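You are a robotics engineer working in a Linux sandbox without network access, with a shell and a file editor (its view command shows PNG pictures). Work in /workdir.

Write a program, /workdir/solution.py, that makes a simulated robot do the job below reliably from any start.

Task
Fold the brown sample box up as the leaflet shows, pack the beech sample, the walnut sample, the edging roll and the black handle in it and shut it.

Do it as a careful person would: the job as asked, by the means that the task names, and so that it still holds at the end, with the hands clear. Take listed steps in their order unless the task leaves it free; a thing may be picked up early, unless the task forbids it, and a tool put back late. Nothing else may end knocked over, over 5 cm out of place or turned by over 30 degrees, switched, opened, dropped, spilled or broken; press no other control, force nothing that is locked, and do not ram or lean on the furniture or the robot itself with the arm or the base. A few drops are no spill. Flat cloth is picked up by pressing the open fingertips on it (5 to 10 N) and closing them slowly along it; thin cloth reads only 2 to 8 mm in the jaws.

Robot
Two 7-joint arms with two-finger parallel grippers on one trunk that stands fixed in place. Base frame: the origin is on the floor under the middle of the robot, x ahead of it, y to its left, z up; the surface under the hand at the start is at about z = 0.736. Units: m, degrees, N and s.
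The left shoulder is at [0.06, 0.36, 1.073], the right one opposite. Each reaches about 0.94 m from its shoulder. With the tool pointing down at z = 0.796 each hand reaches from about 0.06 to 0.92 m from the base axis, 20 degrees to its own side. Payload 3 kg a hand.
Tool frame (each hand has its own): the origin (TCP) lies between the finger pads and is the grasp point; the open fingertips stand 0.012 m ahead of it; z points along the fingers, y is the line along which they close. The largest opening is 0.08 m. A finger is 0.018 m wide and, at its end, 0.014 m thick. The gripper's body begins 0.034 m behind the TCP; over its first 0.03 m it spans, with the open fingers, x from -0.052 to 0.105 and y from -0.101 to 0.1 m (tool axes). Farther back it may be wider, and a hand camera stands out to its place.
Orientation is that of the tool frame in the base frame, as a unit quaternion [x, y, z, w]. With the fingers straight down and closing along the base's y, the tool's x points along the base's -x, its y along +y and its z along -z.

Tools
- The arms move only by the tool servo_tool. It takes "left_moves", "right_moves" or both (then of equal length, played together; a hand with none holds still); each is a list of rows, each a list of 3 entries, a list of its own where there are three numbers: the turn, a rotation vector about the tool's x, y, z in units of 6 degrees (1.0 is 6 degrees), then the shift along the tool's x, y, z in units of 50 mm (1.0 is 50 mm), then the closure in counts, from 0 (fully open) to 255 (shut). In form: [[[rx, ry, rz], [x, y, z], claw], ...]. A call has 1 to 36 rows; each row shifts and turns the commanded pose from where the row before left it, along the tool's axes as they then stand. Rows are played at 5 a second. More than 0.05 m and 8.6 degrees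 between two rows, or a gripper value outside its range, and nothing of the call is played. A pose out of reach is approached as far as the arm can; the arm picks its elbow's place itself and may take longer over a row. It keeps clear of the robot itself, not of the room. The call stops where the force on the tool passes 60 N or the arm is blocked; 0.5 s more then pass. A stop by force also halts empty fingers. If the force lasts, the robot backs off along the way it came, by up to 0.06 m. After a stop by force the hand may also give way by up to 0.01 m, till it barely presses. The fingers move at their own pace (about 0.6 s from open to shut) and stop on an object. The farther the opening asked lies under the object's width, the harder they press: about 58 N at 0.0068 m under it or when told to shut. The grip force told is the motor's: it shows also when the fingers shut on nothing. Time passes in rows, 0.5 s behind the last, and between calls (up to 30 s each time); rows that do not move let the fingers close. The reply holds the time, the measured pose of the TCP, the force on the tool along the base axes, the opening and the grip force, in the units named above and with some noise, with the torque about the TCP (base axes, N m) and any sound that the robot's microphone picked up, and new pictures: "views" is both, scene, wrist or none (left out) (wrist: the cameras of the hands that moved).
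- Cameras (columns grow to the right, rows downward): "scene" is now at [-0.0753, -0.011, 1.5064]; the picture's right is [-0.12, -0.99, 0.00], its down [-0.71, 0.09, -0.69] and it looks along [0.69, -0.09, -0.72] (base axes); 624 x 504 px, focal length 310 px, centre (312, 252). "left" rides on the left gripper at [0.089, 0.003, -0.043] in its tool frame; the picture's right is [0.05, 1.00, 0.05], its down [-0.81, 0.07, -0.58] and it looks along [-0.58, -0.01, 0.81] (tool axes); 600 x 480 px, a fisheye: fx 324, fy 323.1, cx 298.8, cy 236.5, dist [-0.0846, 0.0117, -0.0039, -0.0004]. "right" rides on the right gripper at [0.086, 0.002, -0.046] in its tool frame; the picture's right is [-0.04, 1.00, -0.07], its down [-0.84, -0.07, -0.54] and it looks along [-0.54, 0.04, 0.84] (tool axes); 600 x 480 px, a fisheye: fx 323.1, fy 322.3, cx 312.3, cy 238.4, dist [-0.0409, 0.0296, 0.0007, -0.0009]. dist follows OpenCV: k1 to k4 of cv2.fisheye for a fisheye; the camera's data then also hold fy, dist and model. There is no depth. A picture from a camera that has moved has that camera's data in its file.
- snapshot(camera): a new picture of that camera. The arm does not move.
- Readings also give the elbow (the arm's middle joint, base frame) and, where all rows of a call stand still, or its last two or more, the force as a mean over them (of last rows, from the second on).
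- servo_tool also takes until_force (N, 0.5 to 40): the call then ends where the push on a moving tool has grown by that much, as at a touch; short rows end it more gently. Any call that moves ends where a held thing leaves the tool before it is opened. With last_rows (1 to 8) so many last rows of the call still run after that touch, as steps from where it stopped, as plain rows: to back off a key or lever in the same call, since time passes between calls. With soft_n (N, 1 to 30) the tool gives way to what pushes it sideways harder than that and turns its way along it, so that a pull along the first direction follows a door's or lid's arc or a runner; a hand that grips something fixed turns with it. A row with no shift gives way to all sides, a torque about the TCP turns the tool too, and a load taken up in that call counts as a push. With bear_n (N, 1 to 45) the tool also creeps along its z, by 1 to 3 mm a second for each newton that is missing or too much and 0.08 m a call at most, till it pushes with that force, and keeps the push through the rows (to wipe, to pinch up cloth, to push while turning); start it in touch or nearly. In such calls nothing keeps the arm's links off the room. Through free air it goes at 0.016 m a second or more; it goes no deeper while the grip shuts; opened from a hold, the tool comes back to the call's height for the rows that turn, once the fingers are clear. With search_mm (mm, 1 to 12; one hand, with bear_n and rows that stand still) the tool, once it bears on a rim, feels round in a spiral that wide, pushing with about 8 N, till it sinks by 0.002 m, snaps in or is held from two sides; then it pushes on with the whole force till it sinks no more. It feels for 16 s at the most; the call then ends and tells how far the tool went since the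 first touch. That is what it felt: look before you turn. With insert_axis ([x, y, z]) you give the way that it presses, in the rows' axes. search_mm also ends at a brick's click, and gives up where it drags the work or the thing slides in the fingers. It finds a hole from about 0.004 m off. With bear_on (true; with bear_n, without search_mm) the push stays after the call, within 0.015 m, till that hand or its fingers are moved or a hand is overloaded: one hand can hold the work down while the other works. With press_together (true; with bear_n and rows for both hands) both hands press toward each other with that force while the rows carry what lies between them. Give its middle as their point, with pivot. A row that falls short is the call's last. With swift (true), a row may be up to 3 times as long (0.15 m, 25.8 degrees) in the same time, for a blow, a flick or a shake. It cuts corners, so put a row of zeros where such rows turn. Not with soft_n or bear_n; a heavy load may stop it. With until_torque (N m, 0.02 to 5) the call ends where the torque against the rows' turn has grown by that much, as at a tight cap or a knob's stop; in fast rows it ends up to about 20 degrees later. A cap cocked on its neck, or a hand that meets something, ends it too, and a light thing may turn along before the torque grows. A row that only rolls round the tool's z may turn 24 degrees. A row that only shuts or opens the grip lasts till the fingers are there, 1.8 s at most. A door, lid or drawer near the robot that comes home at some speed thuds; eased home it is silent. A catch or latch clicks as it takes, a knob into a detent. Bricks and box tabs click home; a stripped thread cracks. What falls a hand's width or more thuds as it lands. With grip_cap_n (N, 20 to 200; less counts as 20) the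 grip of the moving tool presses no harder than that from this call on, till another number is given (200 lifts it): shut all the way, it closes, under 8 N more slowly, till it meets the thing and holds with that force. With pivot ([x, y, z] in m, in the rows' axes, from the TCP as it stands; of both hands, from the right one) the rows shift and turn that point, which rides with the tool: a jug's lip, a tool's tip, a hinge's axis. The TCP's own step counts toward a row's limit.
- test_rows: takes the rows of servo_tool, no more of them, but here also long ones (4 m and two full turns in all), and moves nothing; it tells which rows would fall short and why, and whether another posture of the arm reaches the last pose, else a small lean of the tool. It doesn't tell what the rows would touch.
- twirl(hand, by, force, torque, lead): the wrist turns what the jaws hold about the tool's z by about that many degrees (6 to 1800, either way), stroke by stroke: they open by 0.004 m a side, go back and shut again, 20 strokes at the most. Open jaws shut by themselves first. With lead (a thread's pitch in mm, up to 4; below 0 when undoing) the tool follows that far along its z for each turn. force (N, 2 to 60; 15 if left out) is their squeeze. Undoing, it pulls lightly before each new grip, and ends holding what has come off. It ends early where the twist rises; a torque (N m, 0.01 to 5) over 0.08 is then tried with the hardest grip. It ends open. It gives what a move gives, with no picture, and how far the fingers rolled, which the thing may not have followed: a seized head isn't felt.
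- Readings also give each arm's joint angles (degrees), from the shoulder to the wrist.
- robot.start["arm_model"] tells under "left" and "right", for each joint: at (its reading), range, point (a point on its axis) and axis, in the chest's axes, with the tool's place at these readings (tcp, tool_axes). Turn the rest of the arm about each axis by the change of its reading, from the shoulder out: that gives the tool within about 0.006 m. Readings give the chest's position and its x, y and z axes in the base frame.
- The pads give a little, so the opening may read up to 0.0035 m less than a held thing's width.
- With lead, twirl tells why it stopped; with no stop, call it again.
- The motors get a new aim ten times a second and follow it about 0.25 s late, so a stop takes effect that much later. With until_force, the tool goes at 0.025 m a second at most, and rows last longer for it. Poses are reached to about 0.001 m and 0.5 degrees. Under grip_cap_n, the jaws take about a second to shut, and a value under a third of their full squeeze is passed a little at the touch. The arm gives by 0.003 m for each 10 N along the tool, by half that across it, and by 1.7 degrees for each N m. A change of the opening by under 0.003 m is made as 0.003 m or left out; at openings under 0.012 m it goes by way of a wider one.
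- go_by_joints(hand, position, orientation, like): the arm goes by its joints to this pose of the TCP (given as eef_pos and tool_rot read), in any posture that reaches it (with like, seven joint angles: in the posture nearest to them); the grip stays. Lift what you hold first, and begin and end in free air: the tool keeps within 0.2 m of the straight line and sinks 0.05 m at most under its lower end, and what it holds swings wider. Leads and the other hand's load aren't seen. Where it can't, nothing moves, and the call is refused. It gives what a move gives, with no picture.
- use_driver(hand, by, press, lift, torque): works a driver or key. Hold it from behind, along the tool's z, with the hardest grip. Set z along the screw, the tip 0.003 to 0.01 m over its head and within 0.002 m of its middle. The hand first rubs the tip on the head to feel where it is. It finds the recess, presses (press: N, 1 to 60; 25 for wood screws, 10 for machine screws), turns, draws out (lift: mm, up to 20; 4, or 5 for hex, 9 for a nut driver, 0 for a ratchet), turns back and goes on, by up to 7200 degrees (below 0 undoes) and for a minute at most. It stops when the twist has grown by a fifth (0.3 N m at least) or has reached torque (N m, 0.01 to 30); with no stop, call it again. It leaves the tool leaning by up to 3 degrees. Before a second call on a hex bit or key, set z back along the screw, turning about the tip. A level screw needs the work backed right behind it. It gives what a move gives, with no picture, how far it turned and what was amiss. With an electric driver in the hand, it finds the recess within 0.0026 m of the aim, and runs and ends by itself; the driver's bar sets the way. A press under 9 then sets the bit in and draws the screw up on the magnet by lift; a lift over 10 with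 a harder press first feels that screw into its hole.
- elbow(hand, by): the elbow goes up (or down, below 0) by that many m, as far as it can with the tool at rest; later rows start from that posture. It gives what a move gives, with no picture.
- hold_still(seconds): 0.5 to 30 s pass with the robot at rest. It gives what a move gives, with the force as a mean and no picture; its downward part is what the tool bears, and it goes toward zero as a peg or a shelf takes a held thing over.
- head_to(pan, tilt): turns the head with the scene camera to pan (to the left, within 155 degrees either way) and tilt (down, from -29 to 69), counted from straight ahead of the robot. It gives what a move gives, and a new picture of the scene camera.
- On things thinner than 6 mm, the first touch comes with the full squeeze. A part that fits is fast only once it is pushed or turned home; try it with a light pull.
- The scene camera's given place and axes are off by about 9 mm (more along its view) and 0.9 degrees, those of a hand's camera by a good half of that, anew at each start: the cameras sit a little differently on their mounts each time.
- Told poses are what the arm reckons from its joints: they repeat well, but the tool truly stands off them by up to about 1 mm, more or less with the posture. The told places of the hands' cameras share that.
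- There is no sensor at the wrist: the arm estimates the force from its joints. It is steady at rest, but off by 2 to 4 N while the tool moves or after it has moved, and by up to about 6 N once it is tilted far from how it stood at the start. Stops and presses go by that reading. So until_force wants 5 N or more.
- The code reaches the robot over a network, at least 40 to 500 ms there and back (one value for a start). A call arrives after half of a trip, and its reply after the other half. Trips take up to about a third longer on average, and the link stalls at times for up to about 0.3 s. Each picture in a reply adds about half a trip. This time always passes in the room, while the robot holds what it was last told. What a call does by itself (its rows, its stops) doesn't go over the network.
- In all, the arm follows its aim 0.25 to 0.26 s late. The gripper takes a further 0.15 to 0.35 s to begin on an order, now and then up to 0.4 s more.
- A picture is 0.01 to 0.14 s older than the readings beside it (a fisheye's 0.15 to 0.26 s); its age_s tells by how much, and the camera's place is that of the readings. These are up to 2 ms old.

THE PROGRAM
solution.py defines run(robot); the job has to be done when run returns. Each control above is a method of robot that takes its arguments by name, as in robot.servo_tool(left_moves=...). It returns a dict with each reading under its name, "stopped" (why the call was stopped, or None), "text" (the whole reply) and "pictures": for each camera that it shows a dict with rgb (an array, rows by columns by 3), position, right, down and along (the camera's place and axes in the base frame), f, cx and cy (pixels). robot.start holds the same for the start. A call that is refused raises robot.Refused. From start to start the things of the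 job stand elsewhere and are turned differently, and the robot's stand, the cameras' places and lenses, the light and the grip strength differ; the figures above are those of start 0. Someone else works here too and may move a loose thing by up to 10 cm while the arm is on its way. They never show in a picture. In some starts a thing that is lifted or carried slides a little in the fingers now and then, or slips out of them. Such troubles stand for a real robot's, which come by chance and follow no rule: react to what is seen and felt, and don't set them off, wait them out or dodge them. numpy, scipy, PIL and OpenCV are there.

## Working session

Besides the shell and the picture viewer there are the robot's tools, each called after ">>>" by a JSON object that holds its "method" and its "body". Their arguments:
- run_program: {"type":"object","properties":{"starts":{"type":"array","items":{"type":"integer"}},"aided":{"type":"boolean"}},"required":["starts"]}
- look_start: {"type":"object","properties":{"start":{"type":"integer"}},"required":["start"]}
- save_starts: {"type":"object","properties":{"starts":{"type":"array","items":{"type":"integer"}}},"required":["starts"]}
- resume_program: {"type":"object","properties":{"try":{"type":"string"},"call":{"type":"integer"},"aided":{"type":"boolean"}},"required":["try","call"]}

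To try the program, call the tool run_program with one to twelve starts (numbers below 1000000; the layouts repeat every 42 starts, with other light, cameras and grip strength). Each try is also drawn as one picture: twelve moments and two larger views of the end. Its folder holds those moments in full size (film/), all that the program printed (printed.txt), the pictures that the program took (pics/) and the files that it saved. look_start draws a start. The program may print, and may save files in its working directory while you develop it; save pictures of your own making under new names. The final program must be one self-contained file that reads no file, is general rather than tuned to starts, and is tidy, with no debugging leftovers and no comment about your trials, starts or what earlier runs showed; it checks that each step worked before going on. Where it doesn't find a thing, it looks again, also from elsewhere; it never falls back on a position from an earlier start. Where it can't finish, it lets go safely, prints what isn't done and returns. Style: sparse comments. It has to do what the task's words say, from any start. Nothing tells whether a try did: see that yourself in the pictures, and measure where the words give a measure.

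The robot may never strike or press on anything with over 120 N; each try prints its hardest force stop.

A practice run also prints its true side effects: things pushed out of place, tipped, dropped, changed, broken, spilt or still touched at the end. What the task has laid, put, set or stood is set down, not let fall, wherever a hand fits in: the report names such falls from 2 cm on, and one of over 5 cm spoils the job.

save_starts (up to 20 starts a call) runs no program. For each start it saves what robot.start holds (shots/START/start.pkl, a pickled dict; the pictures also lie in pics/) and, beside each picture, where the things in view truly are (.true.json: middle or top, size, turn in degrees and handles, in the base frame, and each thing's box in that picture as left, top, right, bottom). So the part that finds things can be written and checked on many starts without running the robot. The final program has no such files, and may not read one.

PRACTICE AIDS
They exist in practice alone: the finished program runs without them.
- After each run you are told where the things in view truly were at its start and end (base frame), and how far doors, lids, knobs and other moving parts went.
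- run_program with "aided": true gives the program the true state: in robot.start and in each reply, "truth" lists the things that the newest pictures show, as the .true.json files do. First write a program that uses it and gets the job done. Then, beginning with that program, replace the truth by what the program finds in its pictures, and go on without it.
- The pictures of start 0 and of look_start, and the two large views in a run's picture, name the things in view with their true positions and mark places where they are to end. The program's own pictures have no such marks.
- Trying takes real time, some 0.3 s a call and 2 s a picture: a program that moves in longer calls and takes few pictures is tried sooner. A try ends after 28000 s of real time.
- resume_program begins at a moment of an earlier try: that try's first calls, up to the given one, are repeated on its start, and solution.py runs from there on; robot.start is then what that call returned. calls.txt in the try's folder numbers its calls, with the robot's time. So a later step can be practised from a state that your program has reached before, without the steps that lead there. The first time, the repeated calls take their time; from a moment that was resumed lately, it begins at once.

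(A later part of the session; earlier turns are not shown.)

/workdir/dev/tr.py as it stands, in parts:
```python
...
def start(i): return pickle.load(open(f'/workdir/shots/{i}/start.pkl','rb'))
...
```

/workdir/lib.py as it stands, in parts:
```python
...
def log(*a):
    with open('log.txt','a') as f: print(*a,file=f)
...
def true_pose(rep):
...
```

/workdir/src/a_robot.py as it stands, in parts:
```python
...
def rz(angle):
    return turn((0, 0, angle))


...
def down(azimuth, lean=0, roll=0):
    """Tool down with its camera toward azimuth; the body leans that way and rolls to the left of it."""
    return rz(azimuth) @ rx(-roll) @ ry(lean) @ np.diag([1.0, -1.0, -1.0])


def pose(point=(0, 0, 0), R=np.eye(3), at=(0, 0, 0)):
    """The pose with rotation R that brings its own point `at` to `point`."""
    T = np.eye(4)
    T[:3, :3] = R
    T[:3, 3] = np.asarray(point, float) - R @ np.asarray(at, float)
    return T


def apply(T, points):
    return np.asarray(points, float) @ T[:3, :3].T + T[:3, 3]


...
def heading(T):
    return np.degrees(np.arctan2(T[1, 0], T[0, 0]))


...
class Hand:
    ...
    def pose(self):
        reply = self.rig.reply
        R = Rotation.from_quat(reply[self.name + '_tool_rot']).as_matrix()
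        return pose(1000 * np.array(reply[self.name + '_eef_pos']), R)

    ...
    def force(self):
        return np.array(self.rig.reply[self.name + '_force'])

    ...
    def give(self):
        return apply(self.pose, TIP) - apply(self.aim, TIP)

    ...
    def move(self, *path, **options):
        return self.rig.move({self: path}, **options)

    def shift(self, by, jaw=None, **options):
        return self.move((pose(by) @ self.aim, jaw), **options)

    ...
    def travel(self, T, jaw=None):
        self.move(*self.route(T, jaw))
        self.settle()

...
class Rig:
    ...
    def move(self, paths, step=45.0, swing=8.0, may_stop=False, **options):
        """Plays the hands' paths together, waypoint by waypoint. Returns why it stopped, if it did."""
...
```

```bash
cd /workdir; cat > dev/t_drag.py <<'E'
import sys,time
sys.path.insert(0,'/workdir')
from lib import true_pose,log
def run(robot):
    r=Rig(robot); L,R=r.left,r.right
    x=true_pose(robot.start); T={t['name']:t for t in robot.start['truth']}; z=T['brown sample box']['foot_top_z'][0]*1000+1
    box=pose((x[0]*1000,x[1]*1000,z),rz(x[2])); log('box',x,z)
    t0=time.time()
    def show(tag):
        x=true_pose(r.reply); log(tag,'err',(x*(1000,1000,1)-(*box[:2,3],heading(box))).round(1),'F',L.force.round(),L.give.round(1)); return pose((x[0]*1000,x[1]*1000,z),rz(x[2]))
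    sg=1
    for lean,roll,g,d in ((0,0,80,4),(0,0,0,12),(20,0,40,12),(0,15,80,10)):
        at=(9*np.sign(lean),-(g/2+13)*np.sign(roll),12)
        P=lambda zz:pose(apply(box,(0,0,zz)),down(180,lean,roll),at)
        L.travel(P(40),g); L.move((P(10),g)); L.move((P(0),g),step=1.5); L.move((P(3-d),g),step=3); show('press %s'%((lean,roll,g,d),))
        box=pose((-50*sg,0,0))@box
        L.move((P(3-d),g),step=8); box=show('  slid'); L.shift((0,0,40)); sg=-sg
    log('real',time.time()-t0)
E
cat src/a_robot.py dev/t_drag.py > solution.py
```

```text
(no output)
```

>>> {"method": "run_program", "body": {"starts": [6,10,30], "aided": true}}

```text
start 6: the program ran to its end; ended at 43 s after 26 calls; force stops 0; side effects: none; picture: runs/050_start6/film.png
truly, at the start (base frame, m): brown sample box middle [0.676, 0.177, 0.738], turned 33.0 degrees; beech sample middle [0.817, -0.293, 0.745], turned 107.0 degrees; brown sample box inside top [0.675, 0.178, 0.74], turned 33.0 degrees; walnut sample middle [0.562, -0.114, 0.745], turned 150.0 degrees; edging roll middle [0.767, -0.17, 0.747], turned 13.0 degrees; black handle middle [0.481, -0.233, 0.743], turned -88.0 degrees; brown sample box back wall middle [0.618, 0.266, 0.738], turned to -0.0 degrees (shut 90.0, open 0.0); brown sample box left side middle [0.583, 0.116, 0.738], turned to 0.0 degrees (shut 90.0, open 0.0); brown sample box left back ear middle [0.525, 0.205, 0.738], turned to 0.0 degrees (shut 90.0, open 0.0); brown sample box front wall middle [0.734, 0.088, 0.738], turned to -0.0 degrees (shut 90.0, open 0.0); brown sample box right side middle [0.769, 0.238, 0.738], turned to 0.0 degrees (shut 90.0, open 0.0); brown sample box left front ear middle [0.642, 0.026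, 0.738], turned to -0.0 degrees (shut 90.0, open 0.0); brown sample box right back ear middle [0.711, 0.326, 0.738], turned to 0.0 degrees (shut 90.0, open 0.0); brown sample box wall top middle [0.749, 0.064, 0.738], turned to -0.0 degrees (shut 90.0, open 0.0); brown sample box lid middle [0.563, 0.351, 0.738], turned to 0.0 degrees (shut 90.0, open 0.0); brown sample box inner wall middle [0.764, 0.041, 0.738], turned to 0.0 degrees (shut 90.0, open 0.0)
truly, at the end (base frame, m): brown sample box middle [0.687, 0.175, 0.739], turned 32.0 degrees; beech sample middle [0.817, -0.293, 0.745], turned 107.0 degrees; brown sample box inside top [0.686, 0.177, 0.74], turned 32.0 degrees; walnut sample middle [0.562, -0.114, 0.745], turned 150.0 degrees; edging roll middle [0.767, -0.17, 0.747], turned 13.0 degrees; black handle middle [0.481, -0.233, 0.743], turned -88.0 degrees; brown sample box back wall middle [0.63, 0.265, 0.739], turned to -0.0 degrees (shut 90.0, open 0.0); brown sample box right side middle [0.78, 0.235, 0.739], turned to 0.0 degrees (shut 90.0, open 0.0); brown sample box right back ear middle [0.724, 0.324, 0.739], turned to 0.0 degrees (shut 90.0, open 0.0); brown sample box left side middle [0.593, 0.116, 0.739], turned to 0.0 degrees (shut 90.0, open 0.0); brown sample box front wall middle [0.743, 0.086, 0.739], turned to 0.0 degrees (shut 90.0, open 0.0); brown sample box left back ear middle [0.536, 0.205, 0.739], turned to 0.1 degrees (shut 90.0, open 0.0); brown sample box right front ear middle [0.838, 0.144, 0.739], turned to 0.0 degrees (shut 90.0, open 0.0); brown sample box lid middle [0.576, 0.35, 0.738], turned to 0.0 degrees (shut 90.0, open 0.0); brown sample box wall top middle [0.758, 0.062, 0.739], turned to 0.0 degrees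 (shut 90.0, open 0.0); brown sample box right lid wing middle [0.659, 0.407, 0.739], turned to 0.0 degrees (shut 90.0, open 0.0)
truly, parts that move: brown sample box back wall turns from 90 (shut) to 0 (open) degrees: -0 at the start, -0 to -0 on the way, -0 at the end; brown sample box left side turns from 90 (shut) to 0 (open) degrees: 0 at the start, 0 to 0 on the way, 0 at the end; brown sample box left back ear turns from 90 (shut) to 0 (open) degrees: 0 at the start, 0 to 0.1 on the way, 0.1 at the end; brown sample box front wall turns from 90 (shut) to 0 (open) degrees: -0 at the start, -0 to -0 on the way, 0 at the end; brown sample box right side turns from 90 (shut) to 0 (open) degrees: 0 at the start, 0 to 0 on the way, 0 at the end; brown sample box left front ear turns from 90 (shut) to 0 (open) degrees: -0 at the start, -0 to -0 on the way, 0 at the end; brown sample box right back ear turns from 90 (shut) to 0 (open) degrees: 0 at the start, 0 to 0 on the way, 0 at the end; brown sample box wall top turns from 90 (shut) to 0 (open) degrees: -0 at the start, -0 to -0 on the way, 0 at the end

start 10: the program ran to its end; ended at 38 s after 25 calls; force stops 0; side effects: none; picture: runs/050_start10/film.png
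truly, at the start (base frame, m): brown sample box middle [0.609, 0.009, 0.744], turned -3.0 degrees; beech sample middle [0.834, -0.131, 0.751], turned 177.0 degrees; brown sample box inside top [0.609, 0.011, 0.746], turned -3.0 degrees; walnut sample middle [0.712, -0.248, 0.751], turned 11.0 degrees; edging roll middle [0.826, -0.275, 0.752], turned -170.0 degrees; black handle middle [0.582, -0.337, 0.749], turned 31.0 degrees; brown sample box back wall middle [0.615, 0.116, 0.744], turned to -0.0 degrees (shut 90.0, open 0.0); brown sample box left back ear middle [0.504, 0.121, 0.744], turned to 0.0 degrees (shut 90.0, open 0.0); brown sample box lid middle [0.621, 0.216, 0.744], turned to 0.0 degrees (shut 90.0, open 0.0); brown sample box left lid wing middle [0.52, 0.225, 0.744], turned to 0.0 degrees (shut 90.0, open 0.0); brown sample box right back ear middle [0.726, 0.109, 0.744], turned to 0.0 degrees (shut 90.0, open 0.0); brown sample box left side middle [0.498, 0.015, 0.744], turned to 0.0 degrees (shut 90.0, open 0.0); brown sample box right lid wing middle [0.722, 0.214, 0.744], turned to 0.0 degrees (shut 90.0, open 0.0); brown sample box lid flap middle [0.626, 0.313, 0.744], turned to 0.0 degrees (shut 90.0, open 0.0); brown sample box right side middle [0.72, 0.003, 0.744], turned to 0.0 degrees (shut 90.0, open 0.0); brown sample box front wall middle [0.604, -0.097, 0.744], turned to -0.0 degrees (shut 90.0, open 0.0)
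truly, at the end (base frame, m): brown sample box middle [0.612, 0.005, 0.744], turned -4.0 degrees; beech sample middle [0.834, -0.131, 0.751], turned 177.0 degrees; brown sample box inside top [0.612, 0.007, 0.746], turned -4.0 degrees; walnut sample middle [0.712, -0.248, 0.751], turned 11.0 degrees; edging roll middle [0.826, -0.275, 0.752], turned -170.0 degrees; black handle middle [0.582, -0.337, 0.749], turned 31.0 degrees; brown sample box back wall middle [0.62, 0.111, 0.744], turned to -0.0 degrees (shut 90.0, open 0.0); brown sample box left side middle [0.501, 0.014, 0.744], turned to 0.0 degrees (shut 90.0, open 0.0); brown sample box right side middle [0.723, -0.004, 0.744], turned to 0.0 degrees (shut 90.0, open 0.0); brown sample box left back ear middle [0.509, 0.119, 0.744], turned to 0.0 degrees (shut 90.0, open 0.0); brown sample box right back ear middle [0.731, 0.102, 0.744], turned to 0.0 degrees (shut 90.0, open 0.0); brown sample box front wall middle [0.604, -0.101, 0.744], turned to 0.0 degrees (shut 90.0, open 0.0); brown sample box lid middle [0.628, 0.212, 0.744], turned to 0.0 degrees (shut 90.0, open 0.0); brown sample box wall top middle [0.602, -0.129, 0.744], turned to -0.0 degrees (shut 90.0, open 0.0); brown sample box left lid wing middle [0.528, 0.223, 0.744], turned to 0.0 degrees (shut 90.0, open 0.0); brown sample box left front ear middle [0.493, -0.094, 0.744], turned to 0.0 degrees (shut 90.0, open 0.0)
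truly, parts that move: brown sample box back wall turns from 90 (shut) to 0 (open) degrees: -0 at the start, -0 to -0 on the way, -0 at the end; brown sample box left back ear turns from 90 (shut) to 0 (open) degrees: 0 at the start, 0 to 0 on the way, 0 at the end; brown sample box lid turns from 90 (shut) to 0 (open) degrees: 0 at the start, 0 to 0 on the way, 0 at the end; brown sample box left lid wing turns from 90 (shut) to 0 (open) degrees: 0 at the start, 0 to 0 on the way, 0 at the end; brown sample box right back ear turns from 90 (shut) to 0 (open) degrees: 0 at the start, 0 to 0 on the way, 0 at the end; brown sample box left side turns from 90 (shut) to 0 (open) degrees: 0 at the start, 0 to 0 on the way, 0 at the end; brown sample box right lid wing turns from 90 (shut) to 0 (open) degrees: 0 at the start, 0 to 0 on the way, 0 at the end; brown sample box lid flap turns from 90 (shut) to 0 (open) degrees: 0 at the start, 0 to 0 on the way, 0 at the end

start 30: the program ran to its end; ended at 35 s after 26 calls; force stops 0; side effects: none; picture: runs/050_start30/film.png
truly, at the start (base frame, m): brown sample box middle [0.654, 0.046, 0.737], turned 2.0 degrees; beech sample middle [0.742, -0.326, 0.744], turned 57.0 degrees; brown sample box inside top [0.654, 0.048, 0.738], turned 2.0 degrees; walnut sample middle [0.636, -0.358, 0.744], turned 70.0 degrees; edging roll middle [0.817, -0.153, 0.745], turned -55.0 degrees; black handle middle [0.74, -0.254, 0.741], turned 79.0 degrees; brown sample box left back ear middle [0.539, 0.147, 0.737], turned to 0.0 degrees (shut 90.0, open 0.0); brown sample box back wall middle [0.65, 0.152, 0.737], turned to -0.0 degrees (shut 90.0, open 0.0); brown sample box left lid wing middle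 [0.545, 0.252, 0.737], turned to 0.0 degrees (shut 90.0, open 0.0); brown sample box lid middle [0.645, 0.253, 0.737], turned to 0.0 degrees (shut 90.0, open 0.0); brown sample box left side middle [0.543, 0.042, 0.737], turned to 0.0 degrees (shut 90.0, open 0.0); brown sample box right back ear middle [0.761, 0.157, 0.737], turned to 0.0 degrees (shut 90.0, open 0.0); brown sample box right lid wing middle [0.746, 0.261, 0.737], turned to 0.0 degrees (shut 90.0, open 0.0); brown sample box lid flap middle [0.641, 0.35, 0.737], turned to 0.0 degrees (shut 90.0, open 0.0); brown sample box right side middle [0.765, 0.051, 0.737], turned to 0.0 degrees (shut 90.0, open 0.0); brown sample box left front ear middle [0.548, -0.066, 0.737], turned to -0.0 degrees (shut 90.0, open 0.0)
truly, at the end (base frame, m): brown sample box middle [0.678, 0.04, 0.737], turned 3.0 degrees; beech sample middle [0.742, -0.326, 0.744], turned 57.0 degrees; brown sample box inside top [0.678, 0.042, 0.738], turned 3.0 degrees; walnut sample middle [0.636, -0.358, 0.744], turned 70.0 degrees; edging roll middle [0.817, -0.153, 0.745], turned -55.0 degrees; black handle middle [0.74, -0.254, 0.741], turned 79.0 degrees; brown sample box back wall middle [0.672, 0.146, 0.737], turned to 0.0 degrees (shut 90.0, open 0.0); brown sample box right side middle [0.789, 0.046, 0.737], turned to 0.0 degrees (shut 90.0, open 0.0); brown sample box right back ear middle [0.783, 0.152, 0.737], turned to 0.1 degrees (shut 90.0, open 0.0); brown sample box left side middle [0.567, 0.034, 0.737], turned to 0.1 degrees (shut 90.0, open 0.0); brown sample box left back ear middle [0.561, 0.14, 0.737], turned to 0.1 degrees (shut 90.0, open 0.0); brown sample box front wall middle [0.684, -0.066, 0.737],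 turned to 0.0 degrees (shut 90.0, open 0.0); brown sample box lid middle [0.666, 0.247, 0.737], turned to -0.0 degrees (shut 90.0, open 0.0); brown sample box wall top middle [0.685, -0.094, 0.737], turned to 0.0 degrees (shut 90.0, open 0.0); brown sample box right lid wing middle [0.767, 0.256, 0.737], turned to 0.0 degrees (shut 90.0, open 0.0); brown sample box right front ear middle [0.795, -0.061, 0.737], turned to 0.0 degrees (shut 90.0, open 0.0)
truly, parts that move: brown sample box left back ear turns from 90 (shut) to 0 (open) degrees: 0 at the start, 0 to 0.1 on the way, 0.1 at the end; brown sample box back wall turns from 90 (shut) to 0 (open) degrees: -0 at the start, -0 to -0 on the way, 0 at the end; brown sample box left lid wing turns from 90 (shut) to 0 (open) degrees: 0 at the start, 0 to 0 on the way, 0 at the end; brown sample box lid turns from 90 (shut) to 0 (open) degrees: 0 at the start, 0 to 0 on the way, -0 at the end; brown sample box left side turns from 90 (shut) to 0 (open) degrees: 0 at the start, 0 to 0.1 on the way, 0.1 at the end; brown sample box right back ear turns from 90 (shut) to 0 (open) degrees: 0 at the start, 0 to 0.1 on the way, 0.1 at the end; brown sample box right lid wing turns from 90 (shut) to 0 (open) degrees: 0 at the start, 0 to 0 on the way, 0 at the end; brown sample box lid flap turns from 90 (shut) to 0 (open) degrees: 0 at the start, 0 to 0 on the way, 0 at the end
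```

```bash
cd /workdir; dev/p 3
```

```text
== /workdir/runs/050_start6
box [ 0.6762  0.1769 33.0053] 738.0
press (0, 0, 80, 4) err [0.4 0.1 0.1] F [-4.  2.  7.] [ 0.5 -0.1  2.6]
  slid err [ 8.4  0.1 -0.8] F [1. 0. 6.] [1.4 0.8 2.9]
press (0, 0, 0, 12) err [ 0.3 -0.2  0.1] F [-6.  3. 23.] [ 1.2 -0.3 10.6]
  slid err [ 0.5 -1.1  1.2] F [-5.  3. 20.] [ 1.7 -1.  10.7]
press (20, 0, 40, 12) err [-0.5  0.2 -0.1] F [-6.  2. 20.] [ 0.8 -0.8 10.3]
  slid err [ 3.8 -0.3 -0.9] F [ 5.  1. 21.] [ 4.4 -0.8 10.7]
press (0, 15, 80, 10) err [-1.7 -0.2 -0.1] F [-4.  2. 16.] [ 1.  -0.8  6.3]
  slid err [-2.1 -1.3 -0.2] F [-3.  2. 15.] [ 1.1 -2.   6.4]
real 39.368008852005005
== /workdir/runs/050_start10
box [ 0.6094  0.0094 -3.1053] 744.0
press (0, 0, 80, 4) err [ 0.4 -0.2 -0. ] F [-1. -1.  6.] [ 0.6 -0.2  3.1]
  slid err [ 2.5 -0.8 -0.6] F [ 2. -1.  6.] [ 0.8 -0.1  3. ]
press (0, 0, 0, 12) err [ 1.9 -1.2 -0.1] F [-3.  1. 21.] [ 2.1 -1.3 11.2]
  slid err [ 1.2 -2.   0.1] F [-4. -0. 18.] [ 1.6 -2.  10.9]
press (20, 0, 40, 12) err [ 0.2 -0.6 -0.1] F [-2.  1. 20.] [ 1.5 -1.6 10.8]
  slid err [ 1.4 -1.2 -0.7] F [ 3. -2. 21.] [ 2.5 -2.  10.8]
press (0, 15, 80, 10) err [-1.  -0.8 -0.2] F [-3.  0. 14.] [ 1.9 -2.   6.6]
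  slid err [-2.1 -1.8 -0.3] F [-3. -0. 13.] [ 1.  -2.8  6.6]
real 35.25634026527405
== /workdir/runs/050_start30
box [0.6544 0.0464 2.4884] 736.0
press (0, 0, 80, 4) err [ 0.   0.  -0.1] F [-1.  0.  7.] [ 0.6 -0.6  3.5]
  slid err [24.8 -0.8 -1.2] F [4. 0. 5.] [1.7 0.3 3.6]
press (0, 0, 0, 12) err [ 0.1 -0.4  0. ] F [-9.  6. 23.] [ 0.9 -0.6 11.3]
  slid err [-4.3 -2.8  2.7] F [-9.  2. 22.] [-1.5 -3.4 11.2]
press (20, 0, 40, 12) err [ 0.2  0.  -0. ] F [-8.  4. 22.] [ 0.3 -0.4 11.3]
  slid err [ 7.9 -0.6 -2.1] F [ 8. -0. 20.] [ 5.4 -0.8 11.4]
press (0, 15, 80, 10) err [-1.3 -0.4 -0. ] F [-5.  2. 16.] [ 0.7 -1.   6.9]
  slid err [-5.1 -2.8  1.1] F [-5.  0. 14.] [-1.4 -4.   7. ]
real 33.09885239601135
```

```bash
cd /workdir; python3 - <<'E'
s=open('dev/t_drag.py').read()
i=s.index('    for lean,roll'); j=s.index("    log('real'")
s=s[:i]+'''    for c,az,lean,d in (((0,0),135,0,14),((0,106),180,0,14),((0,106),180,15,14),((0,-134),180,0,14),((111,0),90,0,14),((112,86),90,0,14),((0,106),180,0,8)):
        g=80; P=lambda zz:box@pose((*c,zz),down(az,lean),(9*np.sign(lean),0,12))
        L.travel(P(40),g); L.move((P(10),g)); L.move((P(0),g),step=1.5); L.move((P(3-d),g),step=3); show('press %s'%((c,lean,d),))
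        p=apply(box,(*c,0)); box=pose(p+(-30*sg,0,0),rz(25*sg),p)@box
        L.move((P(3-d),g),swing=3); box=show('  turned'); L.shift((0,0,40)); sg=-sg
'''+s[j:]
open('dev/t_drag.py','w').write(s)
E
cat src/a_robot.py dev/t_drag.py > solution.py
```

```text
(no output)
```

>>> {"method": "run_program", "body": {"starts": [30], "aided": true}}

```text
start 30: the program ran to its end; ended at 74 s after 44 calls; force stops 0; side effects: none; picture: runs/051_start30/film.png
truly, at the start (base frame, m): brown sample box middle [0.654, 0.046, 0.737], turned 2.0 degrees; beech sample middle [0.742, -0.326, 0.744], turned 57.0 degrees; brown sample box inside top [0.654, 0.048, 0.738], turned 2.0 degrees; walnut sample middle [0.636, -0.358, 0.744], turned 70.0 degrees; edging roll middle [0.817, -0.153, 0.745], turned -55.0 degrees; black handle middle [0.74, -0.254, 0.741], turned 79.0 degrees; brown sample box left back ear middle [0.539, 0.147, 0.737], turned to 0.0 degrees (shut 90.0, open 0.0); brown sample box back wall middle [0.65, 0.152, 0.737], turned to -0.0 degrees (shut 90.0, open 0.0); brown sample box left lid wing middle [0.545, 0.252, 0.737], turned to 0.0 degrees (shut 90.0, open 0.0); brown sample box lid middle [0.645, 0.253, 0.737], turned to 0.0 degrees (shut 90.0, open 0.0); brown sample box left side middle [0.543, 0.042, 0.737], turned to 0.0 degrees (shut 90.0, open 0.0); brown sample box right back ear middle [0.761, 0.157, 0.737], turned to 0.0 degrees (shut 90.0, open 0.0); brown sample box right lid wing middle [0.746, 0.261, 0.737], turned to 0.0 degrees (shut 90.0, open 0.0); brown sample box lid flap middle [0.641, 0.35, 0.737], turned to 0.0 degrees (shut 90.0, open 0.0); brown sample box right side middle [0.765, 0.051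, 0.737], turned to 0.0 degrees (shut 90.0, open 0.0); brown sample box left front ear middle [0.548, -0.066, 0.737], turned to -0.0 degrees (shut 90.0, open 0.0)
truly, at the end (base frame, m): brown sample box middle [0.677, 0.044, 0.737], turned -4.0 degrees; beech sample middle [0.742, -0.326, 0.744], turned 57.0 degrees; brown sample box inside top [0.677, 0.045, 0.738], turned -4.0 degrees; walnut sample middle [0.636, -0.358, 0.744], turned 70.0 degrees; edging roll middle [0.817, -0.153, 0.745], turned -55.0 degrees; black handle middle [0.74, -0.254, 0.741], turned 79.0 degrees; brown sample box back wall middle [0.684, 0.15, 0.737], turned to -0.0 degrees (shut 90.0, open 0.0); brown sample box left back ear middle [0.573, 0.156, 0.737], turned to 0.1 degrees (shut 90.0, open 0.0); brown sample box lid middle [0.69, 0.25, 0.737], turned to 0.0 degrees (shut 90.0, open 0.0); brown sample box right back ear middle [0.794, 0.142, 0.737], turned to 0.0 degrees (shut 90.0, open 0.0); brown sample box left lid wing middle [0.59, 0.26, 0.737], turned to 0.1 degrees (shut 90.0, open 0.0); brown sample box left side middle [0.566, 0.051, 0.737], turned to 0.0 degrees (shut 90.0, open 0.0); brown sample box right lid wing middle [0.791, 0.247, 0.737], turned to 0.1 degrees (shut 90.0, open 0.0); brown sample box right side middle [0.788, 0.037, 0.737], turned to 0.0 degrees (shut 90.0, open 0.0); brown sample box lid flap middle [0.696, 0.347, 0.737], turned to 0.0 degrees (shut 90.0, open 0.0); brown sample box front wall middle [0.67, -0.062, 0.737], turned to 0.0 degrees (shut 90.0, open 0.0)
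truly, parts that move: brown sample box left back ear turns from 90 (shut) to 0 (open) degrees: 0 at the start, 0 to 0.1 on the way, 0.1 at the end; brown sample box back wall turns from 90 (shut) to 0 (open) degrees: -0 at the start, -0.1 to -0 on the way, -0 at the end; brown sample box left lid wing turns from 90 (shut) to 0 (open) degrees: 0 at the start, 0 to 0.1 on the way, 0.1 at the end; brown sample box lid turns from 90 (shut) to 0 (open) degrees: 0 at the start, 0 to 0 on the way, 0 at the end; brown sample box left side turns from 90 (shut) to 0 (open) degrees: 0 at the start, 0 to 0 on the way, 0 at the end; brown sample box right back ear turns from 90 (shut) to 0 (open) degrees: 0 at the start, 0 to 0 on the way, 0 at the end; brown sample box right lid wing turns from 90 (shut) to 0 (open) degrees: 0 at the start, 0 to 0.1 on the way, 0.1 at the end; brown sample box lid flap turns from 90 (shut) to 0 (open) degrees: 0 at the start, 0 to 0 on the way, 0 at the end
```

```bash
cd /workdir; dev/p 1
```

```text
== /workdir/runs/051_start30
box [0.6544 0.0464 2.4884] 736.0
press ((0, 0), 0, 14) err [ 0.6 -0.8 -0.1] F [-8.  5. 26.] [ 0.6 -0.8 13.2]
  turned err [ 18.2  -0.6 -21.9] F [10.  3. 22.] [ 7.5 -0.8 13.7]
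press ((0, 106), 0, 14) err [-1.2  0.2 -0. ] F [-8.  4. 30.] [ 0.5 -0.4 13.2]
  turned err [22.2 -4.6 18.7] F [-10.  -2.  27.] [-0.  -2.3 13.4]
press ((0, 106), 15, 14) err [ 0.  -0.  -0.1] F [-9.  3. 28.] [ 0.   0.1 13.1]
  turned err [-22.4  -9.3 -20.4] F [12. -0. 23.] [ 6.5 -1.4 13.2]
press ((0, -134), 0, 14) err [-1.3 -0.2  0.2] F [-7.  8. 26.] [-0.  -0.4 13.3]
  turned err [-43.9   7.1  15.8] F [-10.   1.  24.] [-0.9 -2.9 13.5]
press ((111, 0), 0, 14) err [-0.7  0.8  0. ] F [ 6. -2. 13.] [-5.   1.1 13.5]
  turned err [  2.2  31.7 -24.4] F [ 8.  3. 14.] [ 0.5  3.3 13.6]
press ((112, 86), 0, 14) err [-0.8 -0.2 -0. ] F [-6.  2. 16.] [-3.7  0.9 13.2]
  turned err [ 14.8 -41.1  22. ] F [-5. -2. 14.] [-5.6 -1.7 13.1]
press ((0, 106), 0, 8) err [ 0.2  0.2 -0. ] F [-4.  2. 15.] [ 0.3 -0.   7.4]
  turned err [-24.4  -5.6 -21. ] F [ 6.  0. 12.] [ 4.1 -0.2  7.5]
real 67.47947835922241
```

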